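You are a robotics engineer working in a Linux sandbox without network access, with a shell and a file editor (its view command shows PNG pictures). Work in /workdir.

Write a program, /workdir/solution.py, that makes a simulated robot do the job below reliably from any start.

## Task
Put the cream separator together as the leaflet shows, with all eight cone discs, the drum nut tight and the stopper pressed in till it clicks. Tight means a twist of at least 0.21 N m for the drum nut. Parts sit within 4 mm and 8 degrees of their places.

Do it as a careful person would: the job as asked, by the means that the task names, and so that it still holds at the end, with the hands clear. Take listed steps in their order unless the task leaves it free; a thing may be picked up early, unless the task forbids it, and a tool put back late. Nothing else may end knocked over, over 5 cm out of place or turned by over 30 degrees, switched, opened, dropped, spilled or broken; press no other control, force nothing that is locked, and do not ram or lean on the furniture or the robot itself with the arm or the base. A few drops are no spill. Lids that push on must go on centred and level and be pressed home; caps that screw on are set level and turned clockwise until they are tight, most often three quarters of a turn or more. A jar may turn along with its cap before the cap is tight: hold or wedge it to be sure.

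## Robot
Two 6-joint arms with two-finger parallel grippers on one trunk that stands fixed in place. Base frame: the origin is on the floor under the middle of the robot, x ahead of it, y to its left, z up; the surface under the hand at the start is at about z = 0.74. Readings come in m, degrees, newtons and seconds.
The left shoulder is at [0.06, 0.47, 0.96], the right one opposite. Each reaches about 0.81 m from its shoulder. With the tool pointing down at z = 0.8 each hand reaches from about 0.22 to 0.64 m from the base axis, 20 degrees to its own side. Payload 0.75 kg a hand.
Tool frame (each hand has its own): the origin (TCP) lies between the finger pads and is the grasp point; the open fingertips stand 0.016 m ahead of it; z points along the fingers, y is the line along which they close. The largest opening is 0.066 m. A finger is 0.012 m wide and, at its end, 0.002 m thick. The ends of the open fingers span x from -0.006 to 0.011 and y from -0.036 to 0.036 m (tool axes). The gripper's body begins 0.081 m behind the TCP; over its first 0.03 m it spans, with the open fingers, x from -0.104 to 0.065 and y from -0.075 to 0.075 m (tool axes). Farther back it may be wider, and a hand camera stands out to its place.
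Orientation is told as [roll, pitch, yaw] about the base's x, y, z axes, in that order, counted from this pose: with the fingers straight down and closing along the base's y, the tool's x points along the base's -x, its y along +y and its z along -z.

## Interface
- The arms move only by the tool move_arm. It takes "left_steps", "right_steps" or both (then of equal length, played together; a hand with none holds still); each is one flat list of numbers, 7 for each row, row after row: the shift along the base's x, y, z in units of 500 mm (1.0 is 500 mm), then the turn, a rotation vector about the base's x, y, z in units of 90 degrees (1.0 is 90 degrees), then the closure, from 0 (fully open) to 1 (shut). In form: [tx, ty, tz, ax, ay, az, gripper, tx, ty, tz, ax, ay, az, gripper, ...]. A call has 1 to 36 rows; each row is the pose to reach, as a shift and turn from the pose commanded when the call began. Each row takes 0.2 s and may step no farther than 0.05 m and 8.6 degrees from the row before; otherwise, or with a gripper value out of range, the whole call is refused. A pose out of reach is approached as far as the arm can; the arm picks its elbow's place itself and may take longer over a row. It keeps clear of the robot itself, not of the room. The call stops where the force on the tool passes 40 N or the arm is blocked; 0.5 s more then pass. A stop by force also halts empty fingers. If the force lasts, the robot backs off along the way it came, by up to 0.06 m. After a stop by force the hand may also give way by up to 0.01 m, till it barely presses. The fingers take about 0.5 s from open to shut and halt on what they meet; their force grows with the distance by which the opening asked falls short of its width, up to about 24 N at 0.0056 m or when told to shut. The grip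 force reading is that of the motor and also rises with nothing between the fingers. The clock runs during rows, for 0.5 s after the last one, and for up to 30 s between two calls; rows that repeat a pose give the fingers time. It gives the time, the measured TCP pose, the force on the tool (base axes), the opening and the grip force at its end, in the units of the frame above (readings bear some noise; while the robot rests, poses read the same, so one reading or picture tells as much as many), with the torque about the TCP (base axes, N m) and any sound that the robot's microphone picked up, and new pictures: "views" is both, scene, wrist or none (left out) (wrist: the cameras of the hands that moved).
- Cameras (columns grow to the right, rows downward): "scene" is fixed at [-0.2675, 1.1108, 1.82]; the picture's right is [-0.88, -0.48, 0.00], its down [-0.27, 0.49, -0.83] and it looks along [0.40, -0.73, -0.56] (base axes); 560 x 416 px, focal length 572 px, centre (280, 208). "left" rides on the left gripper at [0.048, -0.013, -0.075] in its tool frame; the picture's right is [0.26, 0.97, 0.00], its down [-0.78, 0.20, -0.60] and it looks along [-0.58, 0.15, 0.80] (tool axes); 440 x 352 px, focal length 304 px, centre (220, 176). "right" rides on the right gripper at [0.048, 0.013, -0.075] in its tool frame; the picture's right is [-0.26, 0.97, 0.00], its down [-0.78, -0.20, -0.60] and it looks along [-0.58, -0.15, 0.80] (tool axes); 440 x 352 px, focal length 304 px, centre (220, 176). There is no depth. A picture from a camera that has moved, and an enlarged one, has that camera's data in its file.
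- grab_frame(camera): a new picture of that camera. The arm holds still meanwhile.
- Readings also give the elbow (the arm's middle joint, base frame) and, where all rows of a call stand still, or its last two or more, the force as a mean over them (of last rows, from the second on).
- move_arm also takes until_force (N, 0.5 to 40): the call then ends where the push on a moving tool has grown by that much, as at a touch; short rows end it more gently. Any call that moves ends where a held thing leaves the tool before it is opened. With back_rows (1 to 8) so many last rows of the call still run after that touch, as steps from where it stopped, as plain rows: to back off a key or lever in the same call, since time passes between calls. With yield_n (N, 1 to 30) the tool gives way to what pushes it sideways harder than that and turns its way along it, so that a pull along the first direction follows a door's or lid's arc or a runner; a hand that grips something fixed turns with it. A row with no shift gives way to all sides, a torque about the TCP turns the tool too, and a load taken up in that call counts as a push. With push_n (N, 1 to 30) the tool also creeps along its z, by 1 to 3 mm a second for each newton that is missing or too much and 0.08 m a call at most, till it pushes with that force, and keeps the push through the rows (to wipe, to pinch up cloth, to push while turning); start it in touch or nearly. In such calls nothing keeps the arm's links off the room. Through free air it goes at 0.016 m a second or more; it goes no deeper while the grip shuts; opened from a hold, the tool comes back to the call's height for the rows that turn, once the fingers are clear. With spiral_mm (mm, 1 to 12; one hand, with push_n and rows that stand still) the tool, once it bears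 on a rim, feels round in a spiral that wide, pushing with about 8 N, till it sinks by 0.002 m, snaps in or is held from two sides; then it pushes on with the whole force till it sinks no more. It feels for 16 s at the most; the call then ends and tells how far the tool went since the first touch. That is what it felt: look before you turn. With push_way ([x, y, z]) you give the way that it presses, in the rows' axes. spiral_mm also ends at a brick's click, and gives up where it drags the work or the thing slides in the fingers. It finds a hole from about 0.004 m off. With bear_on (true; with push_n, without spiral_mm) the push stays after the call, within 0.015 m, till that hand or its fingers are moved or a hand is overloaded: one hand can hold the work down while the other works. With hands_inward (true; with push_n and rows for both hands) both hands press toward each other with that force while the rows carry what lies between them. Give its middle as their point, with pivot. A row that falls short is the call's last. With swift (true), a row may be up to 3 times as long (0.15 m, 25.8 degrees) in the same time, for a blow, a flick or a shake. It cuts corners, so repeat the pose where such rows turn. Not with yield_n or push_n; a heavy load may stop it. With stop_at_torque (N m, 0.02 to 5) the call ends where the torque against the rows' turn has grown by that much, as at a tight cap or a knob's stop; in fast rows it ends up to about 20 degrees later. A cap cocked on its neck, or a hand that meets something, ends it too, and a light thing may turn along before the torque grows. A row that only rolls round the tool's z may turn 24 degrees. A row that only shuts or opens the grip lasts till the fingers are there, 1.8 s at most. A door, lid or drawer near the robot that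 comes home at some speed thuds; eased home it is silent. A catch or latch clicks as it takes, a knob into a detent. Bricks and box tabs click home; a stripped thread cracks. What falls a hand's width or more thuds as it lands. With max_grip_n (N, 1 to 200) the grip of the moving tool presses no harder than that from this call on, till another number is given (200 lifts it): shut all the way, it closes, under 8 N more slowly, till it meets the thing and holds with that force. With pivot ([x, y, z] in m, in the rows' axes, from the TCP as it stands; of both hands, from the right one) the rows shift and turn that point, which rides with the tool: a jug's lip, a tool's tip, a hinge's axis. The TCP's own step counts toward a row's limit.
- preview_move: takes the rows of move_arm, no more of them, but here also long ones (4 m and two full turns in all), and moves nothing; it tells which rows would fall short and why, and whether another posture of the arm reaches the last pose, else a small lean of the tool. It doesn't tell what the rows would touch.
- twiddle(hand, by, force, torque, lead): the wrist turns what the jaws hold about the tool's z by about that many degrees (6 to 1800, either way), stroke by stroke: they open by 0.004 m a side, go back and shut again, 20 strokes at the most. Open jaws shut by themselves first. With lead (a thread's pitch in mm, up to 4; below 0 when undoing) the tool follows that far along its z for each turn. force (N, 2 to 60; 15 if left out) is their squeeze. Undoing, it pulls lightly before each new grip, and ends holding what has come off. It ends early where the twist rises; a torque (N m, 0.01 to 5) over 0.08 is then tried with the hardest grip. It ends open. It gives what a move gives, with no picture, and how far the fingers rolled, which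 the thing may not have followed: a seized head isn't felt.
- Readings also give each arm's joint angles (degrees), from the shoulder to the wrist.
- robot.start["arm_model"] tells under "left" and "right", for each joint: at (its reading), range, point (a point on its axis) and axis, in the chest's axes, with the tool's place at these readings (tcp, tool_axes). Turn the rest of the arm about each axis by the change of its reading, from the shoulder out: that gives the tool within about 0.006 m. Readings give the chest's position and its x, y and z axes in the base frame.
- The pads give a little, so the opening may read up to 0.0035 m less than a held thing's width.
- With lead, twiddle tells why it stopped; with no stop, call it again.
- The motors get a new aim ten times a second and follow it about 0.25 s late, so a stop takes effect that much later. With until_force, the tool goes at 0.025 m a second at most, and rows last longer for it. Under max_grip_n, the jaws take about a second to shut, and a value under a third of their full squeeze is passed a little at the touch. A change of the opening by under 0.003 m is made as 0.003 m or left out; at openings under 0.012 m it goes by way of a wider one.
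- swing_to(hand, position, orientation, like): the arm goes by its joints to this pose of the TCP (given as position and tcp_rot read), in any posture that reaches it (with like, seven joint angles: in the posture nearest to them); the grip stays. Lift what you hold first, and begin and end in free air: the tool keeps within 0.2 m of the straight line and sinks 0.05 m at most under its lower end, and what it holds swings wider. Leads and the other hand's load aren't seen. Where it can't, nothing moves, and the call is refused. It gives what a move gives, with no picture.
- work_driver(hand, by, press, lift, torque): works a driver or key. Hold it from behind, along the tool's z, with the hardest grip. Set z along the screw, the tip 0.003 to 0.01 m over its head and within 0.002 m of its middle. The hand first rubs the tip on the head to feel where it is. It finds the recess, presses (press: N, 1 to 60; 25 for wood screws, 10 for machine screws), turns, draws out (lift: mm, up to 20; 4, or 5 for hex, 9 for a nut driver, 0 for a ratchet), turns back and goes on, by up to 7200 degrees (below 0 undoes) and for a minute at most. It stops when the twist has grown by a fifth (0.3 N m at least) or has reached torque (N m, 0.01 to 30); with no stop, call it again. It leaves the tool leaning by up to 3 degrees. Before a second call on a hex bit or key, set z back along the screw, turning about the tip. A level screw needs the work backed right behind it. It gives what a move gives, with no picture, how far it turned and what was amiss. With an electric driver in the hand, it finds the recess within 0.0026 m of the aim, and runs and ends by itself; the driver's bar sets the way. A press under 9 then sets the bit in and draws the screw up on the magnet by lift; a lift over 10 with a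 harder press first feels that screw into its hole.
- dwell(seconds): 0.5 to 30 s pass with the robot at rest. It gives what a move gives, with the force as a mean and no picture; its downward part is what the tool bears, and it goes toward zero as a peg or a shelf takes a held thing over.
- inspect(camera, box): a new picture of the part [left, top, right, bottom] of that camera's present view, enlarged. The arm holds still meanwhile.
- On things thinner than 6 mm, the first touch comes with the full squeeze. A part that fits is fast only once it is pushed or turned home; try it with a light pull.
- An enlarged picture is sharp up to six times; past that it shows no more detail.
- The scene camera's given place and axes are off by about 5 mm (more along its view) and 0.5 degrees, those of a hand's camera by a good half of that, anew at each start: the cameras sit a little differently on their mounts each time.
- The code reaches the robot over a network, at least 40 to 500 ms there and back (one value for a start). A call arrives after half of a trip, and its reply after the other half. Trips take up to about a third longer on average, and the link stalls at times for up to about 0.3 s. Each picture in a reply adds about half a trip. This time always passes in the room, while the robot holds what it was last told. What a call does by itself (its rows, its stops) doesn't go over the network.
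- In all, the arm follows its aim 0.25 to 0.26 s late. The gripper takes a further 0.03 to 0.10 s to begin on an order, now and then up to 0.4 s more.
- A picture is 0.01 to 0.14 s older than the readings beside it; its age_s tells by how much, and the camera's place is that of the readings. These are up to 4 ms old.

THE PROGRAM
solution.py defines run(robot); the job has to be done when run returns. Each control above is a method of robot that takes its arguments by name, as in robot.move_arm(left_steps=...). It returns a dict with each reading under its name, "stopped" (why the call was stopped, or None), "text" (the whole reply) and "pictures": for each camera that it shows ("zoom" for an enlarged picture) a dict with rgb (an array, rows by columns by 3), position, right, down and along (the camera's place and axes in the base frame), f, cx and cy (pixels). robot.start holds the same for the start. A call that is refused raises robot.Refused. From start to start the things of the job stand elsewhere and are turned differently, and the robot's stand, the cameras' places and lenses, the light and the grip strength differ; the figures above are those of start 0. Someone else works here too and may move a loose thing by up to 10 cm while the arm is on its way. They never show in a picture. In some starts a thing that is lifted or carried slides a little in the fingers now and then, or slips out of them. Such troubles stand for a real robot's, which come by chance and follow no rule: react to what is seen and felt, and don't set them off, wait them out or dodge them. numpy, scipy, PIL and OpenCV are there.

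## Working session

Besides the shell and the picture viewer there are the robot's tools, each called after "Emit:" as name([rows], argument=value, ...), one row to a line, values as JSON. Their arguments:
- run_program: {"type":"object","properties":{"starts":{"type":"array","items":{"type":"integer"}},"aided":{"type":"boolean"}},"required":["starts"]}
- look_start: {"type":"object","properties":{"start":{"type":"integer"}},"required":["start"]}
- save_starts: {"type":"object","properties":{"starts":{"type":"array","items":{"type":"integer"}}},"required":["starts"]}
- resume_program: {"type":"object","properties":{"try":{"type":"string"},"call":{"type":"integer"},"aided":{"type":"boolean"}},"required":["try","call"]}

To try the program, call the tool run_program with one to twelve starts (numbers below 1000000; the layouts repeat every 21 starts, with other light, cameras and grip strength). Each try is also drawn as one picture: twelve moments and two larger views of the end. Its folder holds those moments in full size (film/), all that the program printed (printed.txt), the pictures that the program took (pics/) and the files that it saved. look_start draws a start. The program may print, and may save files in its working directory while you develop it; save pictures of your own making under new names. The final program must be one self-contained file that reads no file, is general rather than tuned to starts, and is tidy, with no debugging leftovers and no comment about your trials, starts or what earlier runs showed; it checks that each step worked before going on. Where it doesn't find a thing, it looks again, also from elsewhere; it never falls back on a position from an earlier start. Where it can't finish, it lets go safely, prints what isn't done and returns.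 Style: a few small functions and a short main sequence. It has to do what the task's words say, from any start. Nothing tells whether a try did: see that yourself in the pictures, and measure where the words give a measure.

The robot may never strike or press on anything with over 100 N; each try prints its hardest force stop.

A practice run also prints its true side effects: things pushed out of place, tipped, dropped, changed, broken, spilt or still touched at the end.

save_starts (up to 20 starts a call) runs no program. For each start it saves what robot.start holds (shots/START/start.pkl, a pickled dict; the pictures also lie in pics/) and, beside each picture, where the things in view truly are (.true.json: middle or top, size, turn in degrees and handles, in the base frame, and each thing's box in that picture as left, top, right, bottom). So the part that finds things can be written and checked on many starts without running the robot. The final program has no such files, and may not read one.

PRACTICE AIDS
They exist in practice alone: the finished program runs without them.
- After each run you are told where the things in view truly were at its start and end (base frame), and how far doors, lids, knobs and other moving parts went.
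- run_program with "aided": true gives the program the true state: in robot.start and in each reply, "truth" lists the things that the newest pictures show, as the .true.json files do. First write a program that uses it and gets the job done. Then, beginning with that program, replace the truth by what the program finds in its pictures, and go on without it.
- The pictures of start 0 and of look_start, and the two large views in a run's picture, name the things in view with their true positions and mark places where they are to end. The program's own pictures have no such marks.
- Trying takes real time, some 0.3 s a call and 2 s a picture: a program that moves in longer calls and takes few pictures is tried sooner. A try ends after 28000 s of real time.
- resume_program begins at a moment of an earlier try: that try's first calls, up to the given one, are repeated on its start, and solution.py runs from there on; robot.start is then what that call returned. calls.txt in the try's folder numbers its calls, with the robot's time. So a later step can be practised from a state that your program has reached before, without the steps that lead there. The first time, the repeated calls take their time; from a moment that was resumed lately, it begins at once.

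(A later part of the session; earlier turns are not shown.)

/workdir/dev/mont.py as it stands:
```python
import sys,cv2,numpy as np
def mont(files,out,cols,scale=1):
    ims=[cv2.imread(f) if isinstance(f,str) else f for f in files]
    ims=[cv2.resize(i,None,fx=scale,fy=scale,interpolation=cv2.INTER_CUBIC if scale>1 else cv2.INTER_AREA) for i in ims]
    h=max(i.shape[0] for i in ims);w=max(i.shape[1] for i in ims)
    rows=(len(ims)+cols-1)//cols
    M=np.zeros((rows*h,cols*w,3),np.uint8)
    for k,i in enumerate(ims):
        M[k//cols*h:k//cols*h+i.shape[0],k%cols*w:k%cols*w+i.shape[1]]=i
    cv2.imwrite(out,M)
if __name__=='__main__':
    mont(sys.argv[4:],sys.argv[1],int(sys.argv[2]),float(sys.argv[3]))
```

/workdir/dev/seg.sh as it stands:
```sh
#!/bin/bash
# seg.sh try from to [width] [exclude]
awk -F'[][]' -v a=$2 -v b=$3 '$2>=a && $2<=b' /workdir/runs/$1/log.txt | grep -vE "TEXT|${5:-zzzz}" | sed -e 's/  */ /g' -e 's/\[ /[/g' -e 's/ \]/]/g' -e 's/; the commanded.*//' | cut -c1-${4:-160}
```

View /tmp/m.png

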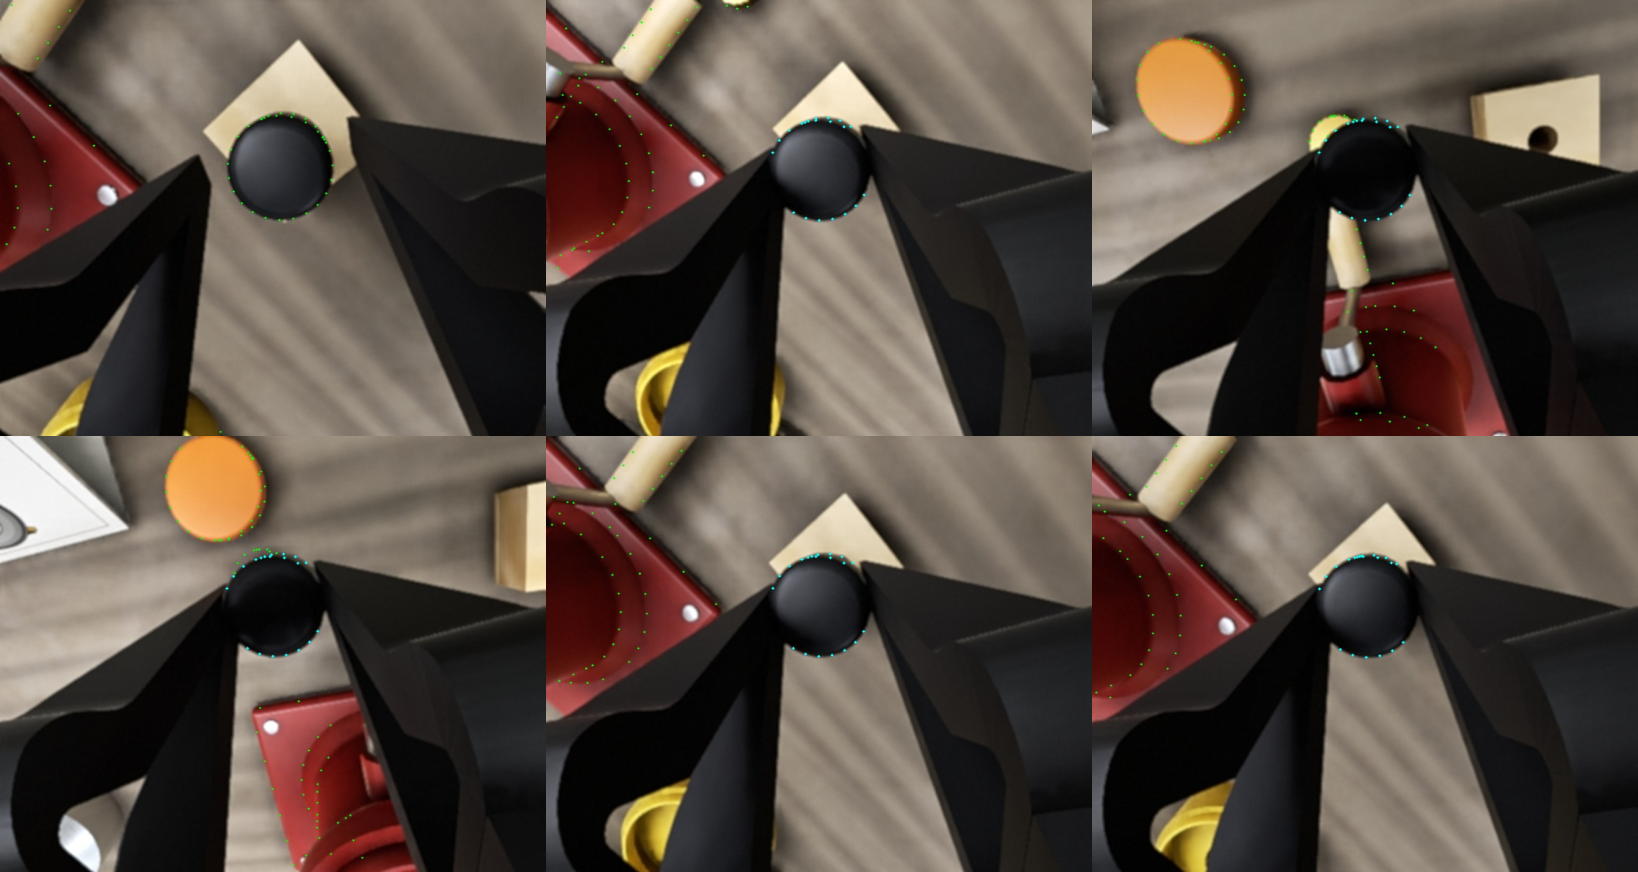

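```bash
cd /workdir; dev/seg.sh 043_start12 184 245 170 | grep -E "look|straight" | head -30; python3 dev/mont.py /tmp/m.png 3 0.62 $(ls runs/043_start12/look_0{19,20,21}*.jpg | sed -n '2p;3p;5p;6p') runs/043_start12/look_0318.jpg runs/043_start36/look_0216.jpg; grep -o '"name": "stopper holder"[^}]*' -h shots/*/pics/*scene.true.json | head -2
```

```text
[184] look r free sup 0.86/215 ch [17.8 -2.6 0.2 0. -0. 0.2] drum nut rel [125.5 154.2 0.3] lean [-0.1 0.] | 
[187] look r free sup 0.77/324 ch [-0.9 1.8 -0. 0.4 -0.4 0.1] stopper rel [150.2 -172.8 1.9] lean [-2.3 0.4] | 
[188] straight to z 122.9 err [0.2 -0.3 -1.3] F [27.5, 4.0, -1.3] gap 38.9 
[189] straight to z 104.9 err [-0.2 -0.3 0.6] F [15.4, 2.8, -2.2] gap 38.9 
[190] look r free sup 0.67/344 ch [0.3 1.1 0.4 0.5 -0.1 1.8] stopper rel [150.5 -171.6 2.3] lean [-2.4 -0.1] | 
[193] look r held sup 0.73/299 ch [3.8 1.3 -1. -1. 2.3 0.1] stopper rel [139.1 -174.9 58.4] lean [-0.2 -0.3] | 
[195] look r held sup 0.74/295 ch [-0.2 -0.2 0.3 0.1 0. -0.] stopper rel [148.4 130.1 25.] lean [-17.8 -13.1] | 
[196] straight to z 116.4 err [0.9 -0.9 -0.5] F [-7.4, -6.1, 2.2] gap 22.0 foot 20.2
[199] straight to z 107.6 err [1.6 1.7 5.1] F [2.6, 1.1, 3.5] gap 22.0 foot 17.8
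[205] straight to z 101.6 err [3.2 -0.2 3.9] F [18.1, 13.4, -4.2] gap 22.0 foot 10.3
[206] straight to z 101.6 err [-2.6 3.8 1.5] F [-15.6, -10.7, 1.0] gap 22.0 foot 7.4
[207] straight to z 129.0 err [0.2 0.7 -3.4] F [0.8, 1.5, -7.2] gap 22.0 foot 29.9
[209] look r held sup 0.77/295 ch [0.1 -0.2 0.1 0.1 0.1 -0.] stopper rel [100.5 172.6 52.7] lean [-18.8 -13.5] | carr:0.49/349/0
[211] look r held sup 0.67/299 ch [-0. -0.2 -0.2 0.1 -0.1 -0.] stopper rel [152.2 -169.3 60.] lean [-0.9 -0.4] | 
[212] straight to z 144.8 err [0.2 -1.5 -2.2] F [3.9, 0.7, 3.5] gap 22.0 foot 38.8
[213] look r held sup 0.70/299 ch [0.1 0.2 -0.1 -0.1 0. 0.] stopper rel [150. -175.3 38.4] lean [0.3 0.3] | 
[220] straight to z 133.3 err [2.5 -0.6 3.1] F [23.6, 2.8, 3.0] gap 22.0 foot 32.6
[223] straight to z 124.8 err [2.8 0.2 11.5] F [6.8, 0.2, 13.6] gap 22.0 foot 32.4
[225] look r held sup 0.79/279 ch [2.5 -0.8 -0.8 0.5 1.5 0.1] stopper rel [153.4 -172.7 32.8] lean [0. 0.6] | 
[226] straight to z 143.5 err [-3.1 0.3 -6.8] F [25.3, 4.2, 0.7] gap 22.0 foot 33.1
[227] look r held sup 0.69/262 ch [-3.8 -0.2 1.1 0.2 -2.3 0.2] stopper rel [149.7 -172.5 32.9] lean [-1.3 0.1] | 
[236] straight to z 128.2 err [0.7 -0.2 8.1] F [-21.6, -2.6, 4.2] gap 22.0 foot 32.6
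[239] straight to z 124.7 err [5. 0.9 11.3] F [11.0, 1.4, 15.0] gap 22.0 foot 32.3
[241] look r held sup 0.71/276 ch [3.9 -0.5 -1. 0.3 2.6 -0.] stopper rel [155.6 -172.1 32.5] lean [0.6 0.5] | 
[242] straight to z 143.3 err [-1.7 -0.6 -7.] F [23.6, 4.0, 2.5] gap 22.0 foot 32.6
[243] look r held sup 0.75/278 ch [-3.2 -0.2 0.6 0.3 -2.1 0.4] stopper rel [150.5 -172.8 32.8] lean [-1.2 -0.2] | 
```

View /tmp/m.png

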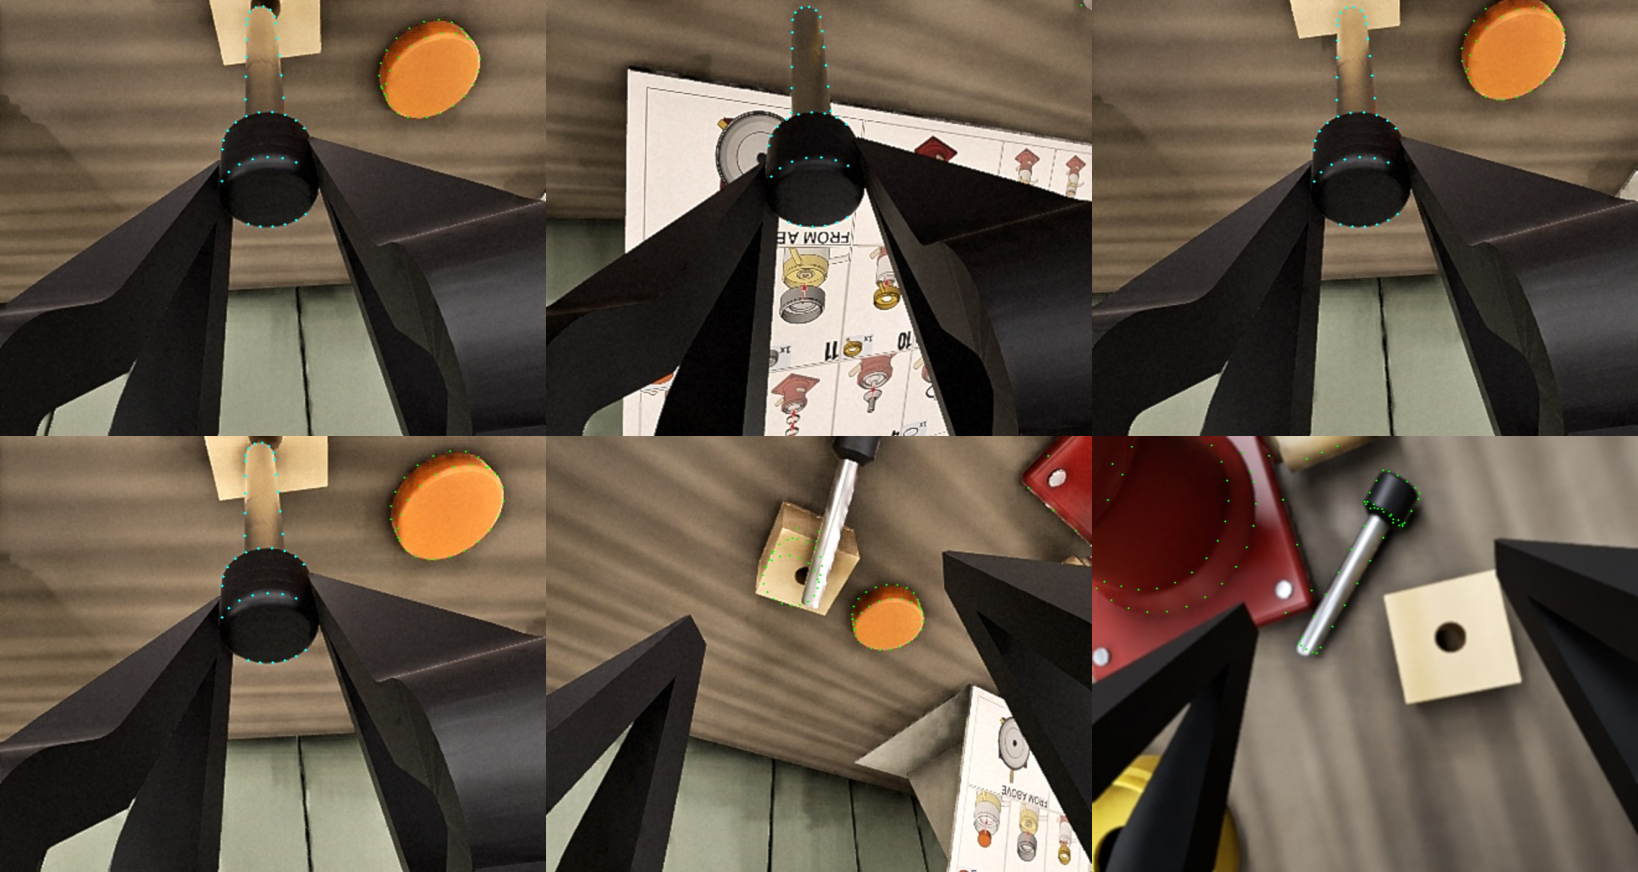

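```bash
cd /workdir; wc -l src/*.py; cat src/a_head.py src/b_kin.py src/c_arm.py
```

```text
   83 src/a_head.py
   44 src/b_kin.py
  241 src/c_arm.py
  230 src/d_parts.py
  291 src/e_vision.py
  143 src/f_plan.py
  253 src/g_bench.py
  176 src/h_plan.py
  311 src/i_work.py
  103 src/j_job.py
 1875 total
"""Puts the cream separator together.

The hand cameras find every part by fitting its outline to the pictures. The same fits calibrate the soft arms.
Each part is then picked, measured in the hand, set in its place and checked there.
"""
import contextlib
import copy
import dataclasses
import functools
import itertools
from dataclasses import dataclass

import cv2
import numpy as np
from scipy.spatial import ConvexHull
from scipy.spatial.transform import Rotation

MM, DEG = 1e-3, np.pi / 180
TABLE = 0.74
X, Y, Z = np.eye(3)


class Trouble(Exception):
    """A step did not work."""


# ---------------------------------------------------------------- geometry

def turn(vector):
    return cv2.Rodrigues(np.asarray(vector, float))[0]


def turn_between(start, end):
    return cv2.Rodrigues(end[:3, :3] @ start[:3, :3].T)[0].ravel()


def frame(position=(0, 0, 0), rotation=np.eye(3)):
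    pose = np.eye(4)
    pose[:3, :3], pose[:3, 3] = rotation, position
    return pose


def nudged(pose, shift, spin=(0, 0, 0)):
    return frame(pose[:3, 3] + shift, turn(spin) @ pose[:3, :3])


def between(start, end, part):
    return nudged(start, part * (end[:3, 3] - start[:3, 3]), part * turn_between(start, end))


def strides(start, end, length, angle):
    """How many steps of at most this length and angle lie between two poses."""
    return max(np.linalg.norm(end[:3, 3] - start[:3, 3]) / length, np.linalg.norm(turn_between(start, end)) / angle)


def apply(pose, points):
    return points @ pose[:3, :3].T + pose[:3, 3]


def inverse(pose):
    return frame(-pose[:3, :3].T @ pose[:3, 3], pose[:3, :3].T)


def unit(vectors):
    return vectors / (np.linalg.norm(vectors, axis=-1, keepdims=True) + 1e-12)


def wrap(angle, period=2 * np.pi):
    return (angle + period / 2) % period - period / 2


def heading(angle):
    return np.array([np.cos(angle), np.sin(angle), 0.0])


def bearing(vector):
    return np.arctan2(vector[1], vector[0])


def pointing(yaw, tilt=0.0, roll=0.0):
    """Tool axes with the fingers down, leant by tilt towards the direction yaw and by roll to its left."""
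    return turn(yaw * Z) @ turn(-tilt * Y) @ turn(roll * X) @ np.diag([-1.0, 1, -1])


# ---------------------------------------------------------------- kinematics

LINKS = np.array([[0, 0, 0], [0.06, 0, 0.3], [0, 0, 0.3], [0, 0, 0], [0, 0, 0], [0, 0, 0.1997]])
AXES = np.array([Z, Y, Y, Z, Y, Z])
LOWEST = np.array([-120, -95, 33, -85, 13, -168]) * DEG
HIGHEST = np.array([120, 68, 170, 85, 119, 168]) * DEG


def chain(joints, shoulder):
    """Each joint's axis and place, and the tool's pose."""
    place, rotation, axes, places = shoulder, np.eye(3), [], []
    for angle, axis, link in zip(joints, AXES, LINKS):
        axes.append(rotation @ axis)
        places.append(place)
        rotation = rotation @ turn(angle * axis)
        place = place + rotation @ link
    return np.array(axes), np.array(places), frame(place, rotation)


def solve(pose, shoulder):
    """Joint angles for a tool pose, elbow up. Beyond the reach the elbow comes out straight."""
    upper, fore, crook = np.linalg.norm(LINKS[1]), LINKS[2, 2], np.arctan2(LINKS[1, 0], LINKS[1, 2])
    wrist = pose[:3, 3] - pose[:3, 2] * LINKS[5, 2] - shoulder
    elbow = np.arccos(np.clip((wrist @ wrist - upper ** 2 - fore ** 2) / (2 * upper * fore), -1, 1))
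    lean = np.arctan2(np.hypot(*wrist[:2]), wrist[2]) - np.arctan2(fore * np.sin(elbow), upper + fore * np.cos(elbow))
    hand = (turn(bearing(wrist) * Z) @ turn((lean + elbow) * Y)).T @ pose[:3, :3]
    return np.array([bearing(wrist), lean - crook, elbow + crook, np.arctan2(hand[1, 2], hand[0, 2]),
                     np.arccos(np.clip(hand[2, 2], -1, 1)), np.arctan2(hand[2, 1], -hand[2, 0])])


def within_limits(joints):
    return bool(np.all((joints > LOWEST) & (joints < HIGHEST)))


def gravity_torques(axes, places, tool):
    masses = ((0.8, places[1] + 0.7 * (places[2] - places[1]), 2), (0.7, places[2] + 0.6 * (places[3] - places[2]), 3),
              (0.9, places[3] + 0.08 * tool[:3, 2], 6))
    torques = np.zeros(6)
    for mass, centre, borne_by in masses:
        lever = centre - places
        torques[:borne_by] += (9.81 * mass * (axes[:, 1] * lever[:, 0] - axes[:, 0] * lever[:, 1]))[:borne_by]
    return torques


# ---------------------------------------------------------------- estimation

class Filter:
    """One Gaussian over the errors of both arms and the poses of all things."""

    def __init__(self):
        self.mean, self.cov = np.zeros(0), np.zeros((0, 0))

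    def add(self, spread):
        slots = np.arange(len(self.mean), len(self.mean) + len(spread))
        self.mean, self.cov = np.pad(self.mean, (0, len(spread))), np.pad(self.cov, (0, len(spread)))
        self.forget(slots, spread)
        return slots

    def forget(self, slots, spread, keep=0.0):
        self.mean[slots] *= keep
        self.cov[slots] *= keep
        self.cov[:, slots] *= keep
        self.cov[slots, slots] += (1 - keep ** 2) * np.square(spread)

    def update(self, jacobian, prior, change, posterior):
        gain = np.linalg.solve(prior, jacobian @ self.cov).T
        self.mean += gain @ change
        self.cov -= gain @ (prior - posterior) @ gain.T
        self.cov = (self.cov + self.cov.T) / 2


# ---------------------------------------------------------------- arms

FULL_GAP, REACH = 0.066, 0.585
FRICTION = np.array([0.17, 0.2, 0.5, 0.17, 0.1, 0.37]) * DEG
STICTION, SOFTNESS = 0.3 * DEG, np.array([0, 0.15, 0.16, 0.35, 0.35, 0]) * DEG
DRIFT = np.array([0.06, 0.06, 0.08, 0.15, 0.15, 0.15]) * DEG


class Arm:
    """One arm: its calibration, and moves that allow for the friction in its joints."""

    def __init__(self, robot, name, belief):
        self.robot, self.name, self.belief = robot, name, belief
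        self.side = 1 if name == "right" else -1
        self.shoulder = np.array([0.06, -0.47 * self.side, 0.96])
        self.zero = belief.add(np.array([1, 1, 1, 2, 2, 4]) * DEG)
        self.sag = belief.add(np.array([0, 0.05, 0.1, 0.3, 0.3, 0]) * DEG)
        self.drift = belief.add(DRIFT)
        self.foot = belief.add(np.full(3, 1.5 * MM))
        self.mount = belief.add([3 * MM] * 3 + [0.3 * DEG] * 3)
        self.visited = np.zeros(6)
        self.read(robot.start)
        self.lens = inverse(chain(self.joints, self.shoulder)[2]) @ camera_pose(robot.start["pictures"][name])
        self.slack, self.closure, self.retreat = np.zeros(6), 0.0, Z
        self.aim = self.command(self.joints)

    def read(self, reply):
        roll, pitch, yaw = np.radians(reply[self.name + "_tcp_rot"])
        self.joints = solve(frame(reply[self.name + "_position"], pointing(yaw, -pitch, roll)), self.shoulder)
        self.gap, self.reply = reply[self.name + "_finger_gap"], reply
        self.visit(self.joints)

    def force(self):
        return np.array(self.reply[self.name + "_ft_force"])

    def visit(self, joints):
        """The part of the joints' error that depends on posture fades with the way from where it was seen."""
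        self.belief.forget(self.drift, DRIFT, keep=np.exp(-np.abs(joints - self.visited).sum() / 1.5))
        self.visited = joints

    def error(self, joints):
        mean = self.belief.mean
        return mean[self.zero] + mean[self.drift] + mean[self.sag] * gravity_torques(*chain(joints, self.shoulder))

    def tool(self, joints=None):
        """The tool's true pose at these joint readings."""
        joints = self.joints if joints is None else joints
        return chain(joints + self.error(joints), self.shoulder + self.belief.mean[self.foot])[2]

    def camera_in_tool(self):
        mount = self.belief.mean[self.mount]
        return nudged(self.lens, mount[:3], mount[3:])

    def joints_for(self, pose):
        joints = solve(pose, self.shoulder + self.belief.mean[self.foot])
        return joints - self.error(joints - self.belief.mean[self.zero])

    def jacobian(self, point, slots, joints=None):
        """How a frame that rides with the tool at this point moves with the state; slots hold its own error."""
        joints = self.joints if joints is None else joints
        axes, places, tool = chain(joints + self.error(joints), self.shoulder + self.belief.mean[self.foot])
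        by_joint = np.hstack([np.cross(axes, point - places), axes]).T
        result = np.zeros((6, len(self.belief.mean)))
        result[:, self.zero] = result[:, self.drift] = by_joint
        result[:, self.sag] = by_joint * gravity_torques(*chain(joints, self.shoulder))
        result[:3, self.foot] = np.eye(3)
        result[:, slots] = np.kron(np.eye(2), tool[:3, :3])
        return result

    def friction(self, joints):
        band = FRICTION.copy()
        band[1] += 0.07 * DEG * abs(gravity_torques(*chain(joints, self.shoulder))[1])
        return band

    def command(self, joints, lead=0.0):
        """The pose to ask for, so that the soft joints come to these readings and have a lead to spare."""
        return chain(joints + lead + self.slack - SOFTNESS * gravity_torques(*chain(joints, self.shoulder)), self.shoulder)[2]

    def lead(self):
        """By how much each joint is asked to go further than it is."""
        return solve(self.aim, self.shoulder) - solve(self.command(self.joints), self.shoulder)

    def send(self, aims, **options):
        """Runs through commanded poses, and tells whether it got to the last."""
        aims = [between(start, end, part) for start, end in zip([self.aim, *aims], aims)
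                for part in np.linspace(0, 1, int(strides(start, end, 46 * MM, 8 * DEG)) + 2)[1:]]
        if len(aims) > 36:
            return self.send(aims[:24], **options) and self.send(aims[24:], **options)
        rows = [[*(aim[:3, 3] - self.aim[:3, 3]) / 0.5, *turn_between(self.aim, aim) / (90 * DEG), self.closure]
                for aim in aims]
        try:
            self.read(self.robot.move_arm(**{self.name + "_steps": np.ravel(rows).tolist()}, **options))
        except self.robot.Refused as refusal:
            raise Trouble(f"a move was refused: {refusal}") from None
        stop, short = self.reply["stopped"], "out of reach" in self.reply["text"]
        self.aim = self.command(self.joints) if stop or short else aims[-1]
        if stop and "torque" not in stop:
            raise Trouble(f"the {self.name} arm stopped: {stop}")
        return not (stop or short)

    def stay(self, rows=1, **options):
        self.send([self.aim] * rows, **options)

    def play(self, path, touching=False, **options):
        """Runs through joint readings, aiming ahead of each by the friction, and tells whether it got through.

        Where the aim lies further ahead than friction explains, that is taken for sag, or in touch for a push.
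        """
        for first in range(0, len(path), 36):
            furthest, band, travel, aims = self.joints, self.friction(path[-1]), np.zeros(6), []
            lead = np.clip(self.lead(), -band - STICTION, band + STICTION)
            self.slack += 0 if touching else self.lead() - lead
            for goal in path[first:first + 36]:
                step = goal - furthest
                moving = (step * lead > 0) | (np.abs(step) > 0.3 * band)
                ahead = 0.8 * band if touching else np.maximum(np.sign(step) * lead, 0.8 * band)
                lead = np.where(moving, np.sign(step) * ahead, lead)
                travel = np.where(moving, np.where(step * travel > 0, travel, 0) + step, travel)
                furthest = np.where(moving, goal, furthest)
                aims.append(self.command(goal, lead))
            if not self.send(aims, **options):
                return False
            made = np.abs(travel) - np.sign(travel) * (goal - self.joints)
            slid = (made > np.maximum(0.6 * np.abs(travel), 2.5 * STICTION)) & (not touching)
            self.slack += slid * (self.lead() - np.sign(travel) * band)
        return True

    def ease(self):
        """Stops pushing on what the tool touches."""
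        self.play([self.joints], touching=True)

    def bear_down(self, pose, point):
        """Presses down with a point of the tool, harder and harder, till something clicks, and tells whether it did.

        The joints are asked for as much more as they will give, so that the tool does not wander from the pose.
        """
        bias, floor, pose = np.zeros(6), pose[2, 3] - 4 * MM, pose.copy()
        for force in range(4, 50, 2):
            pose[2, 3] = self.tool()[2, 3]
            goal = self.joints_for(pose)
            bias += 0.7 * (goal - self.joints)
            give = SOFTNESS * force * self.jacobian(apply(pose, point), self.mount)[2, self.zero]
            self.send([self.command(goal + bias - give)] * 2)
            clicked = "snap" in self.reply["text"] or "click" in self.reply["text"]
            if clicked or self.tool()[2, 3] < floor or np.linalg.norm(self.force()) > 36:
                break
        self.send([between(self.aim, self.command(goal), part) for part in easing(3)])
        return clicked

    def straight(self, pose, step=10 * MM, **options):
        """Moves the tool along a straight line."""
        start = self.tool()
        parts = easing(strides(start, pose, step, 5 * DEG))
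        self.play([self.joints_for(between(start, pose, part)) for part in parts], **options)

    def rise(self, level):
        """Lifts the tool along its line of retreat to a level, drawing it in where the reach asks for it."""
        start = self.tool()[2, 3]
        parts = easing(max(level - start, 0) / (12 * MM))
        self.play([self.raised(self.joints, start + part * (level - start), self.retreat) for part in parts])

    def raised(self, joints, level, way=Z):
        pose = self.tool(joints)
        pose[:3, 3] += max(level - pose[2, 3], 0) * way
        wrist = pose[:3, 3] - pose[:3, 2] * LINKS[5, 2] - self.shoulder
        pose[:2, 3] -= wrist[:2] * max(0, 1 - np.sqrt(max(REACH ** 2 - wrist[2] ** 2, 0.04)) / np.hypot(*wrist[:2]))
        return self.joints_for(pose)

    def settle(self, pose, point=(0, 0, 0), across=0.7 * MM, upward=1.5 * MM, tries=5):
        """Brings a point of the tool's frame to where the pose has it, moving only the joints that pay."""
        scale = 1 / np.array([across, across, upward, 1.2 * DEG, 1.2 * DEG, 2.5 * DEG])
        for _ in range(tries):
            tool, band, lead = self.tool(), self.friction(self.joints), self.lead()
            here = apply(tool, np.array(point))
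            error = scale * np.concatenate([apply(pose, np.array(point)) - here, turn_between(tool, pose)])
            slopes = scale[:, None] * self.jacobian(here, self.mount)[:, self.zero]
            if error @ error < 1.5:
                return
            if abs(self.force()[2]) > 15:
                return self.ease()
            best, least = None, error @ error
            for chosen in itertools.product((0, 1), repeat=6):
                step = np.linalg.lstsq(slopes * chosen, error, rcond=None)[0] * chosen
                slack = np.clip(band - np.sign(step) * lead, 0, None)
                scatter = np.linalg.norm(slopes, axis=0) * (0.04 * DEG + 0.15 * slack) * chosen
                cost = np.sum((error - slopes @ step) ** 2) + scatter @ scatter
                if cost < least:
                    best, least = step, cost
            if best is None:
                return
            self.play([self.joints + best * min(1, 6 * DEG / np.abs(best).max())])

    def grip(self, gap, **options):
        self.closure = float(np.clip(1 - gap / FULL_GAP, 0, 1))
        self.stay(2, **options)

    def sweep(self, start, goal, step=28 * MM):
        """Rows that ease from one set of joint readings to another."""
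        probes = [chain(start + (goal - start) * part, self.shoulder)[2] for part in np.linspace(0, 1, 7)]
        rows = max(strides(a, b, step, 6 * DEG) for a, b in zip(probes, probes[1:]))
        return [start + (goal - start) * part for part in easing(6 * rows)]


def easing(rows):
    """Parts of a way, no longer than one in so many, with a gentle start and end."""
    speeds = np.concatenate([[0.5], np.ones(int(rows)), [0.5, 0.15]])
    return np.cumsum(speeds) / speeds.sum()


def camera_pose(picture):
    left, _, right = np.linalg.svd(np.column_stack([picture["right"], picture["down"], picture["along"]]))
    return frame(picture["position"], left @ right)
```

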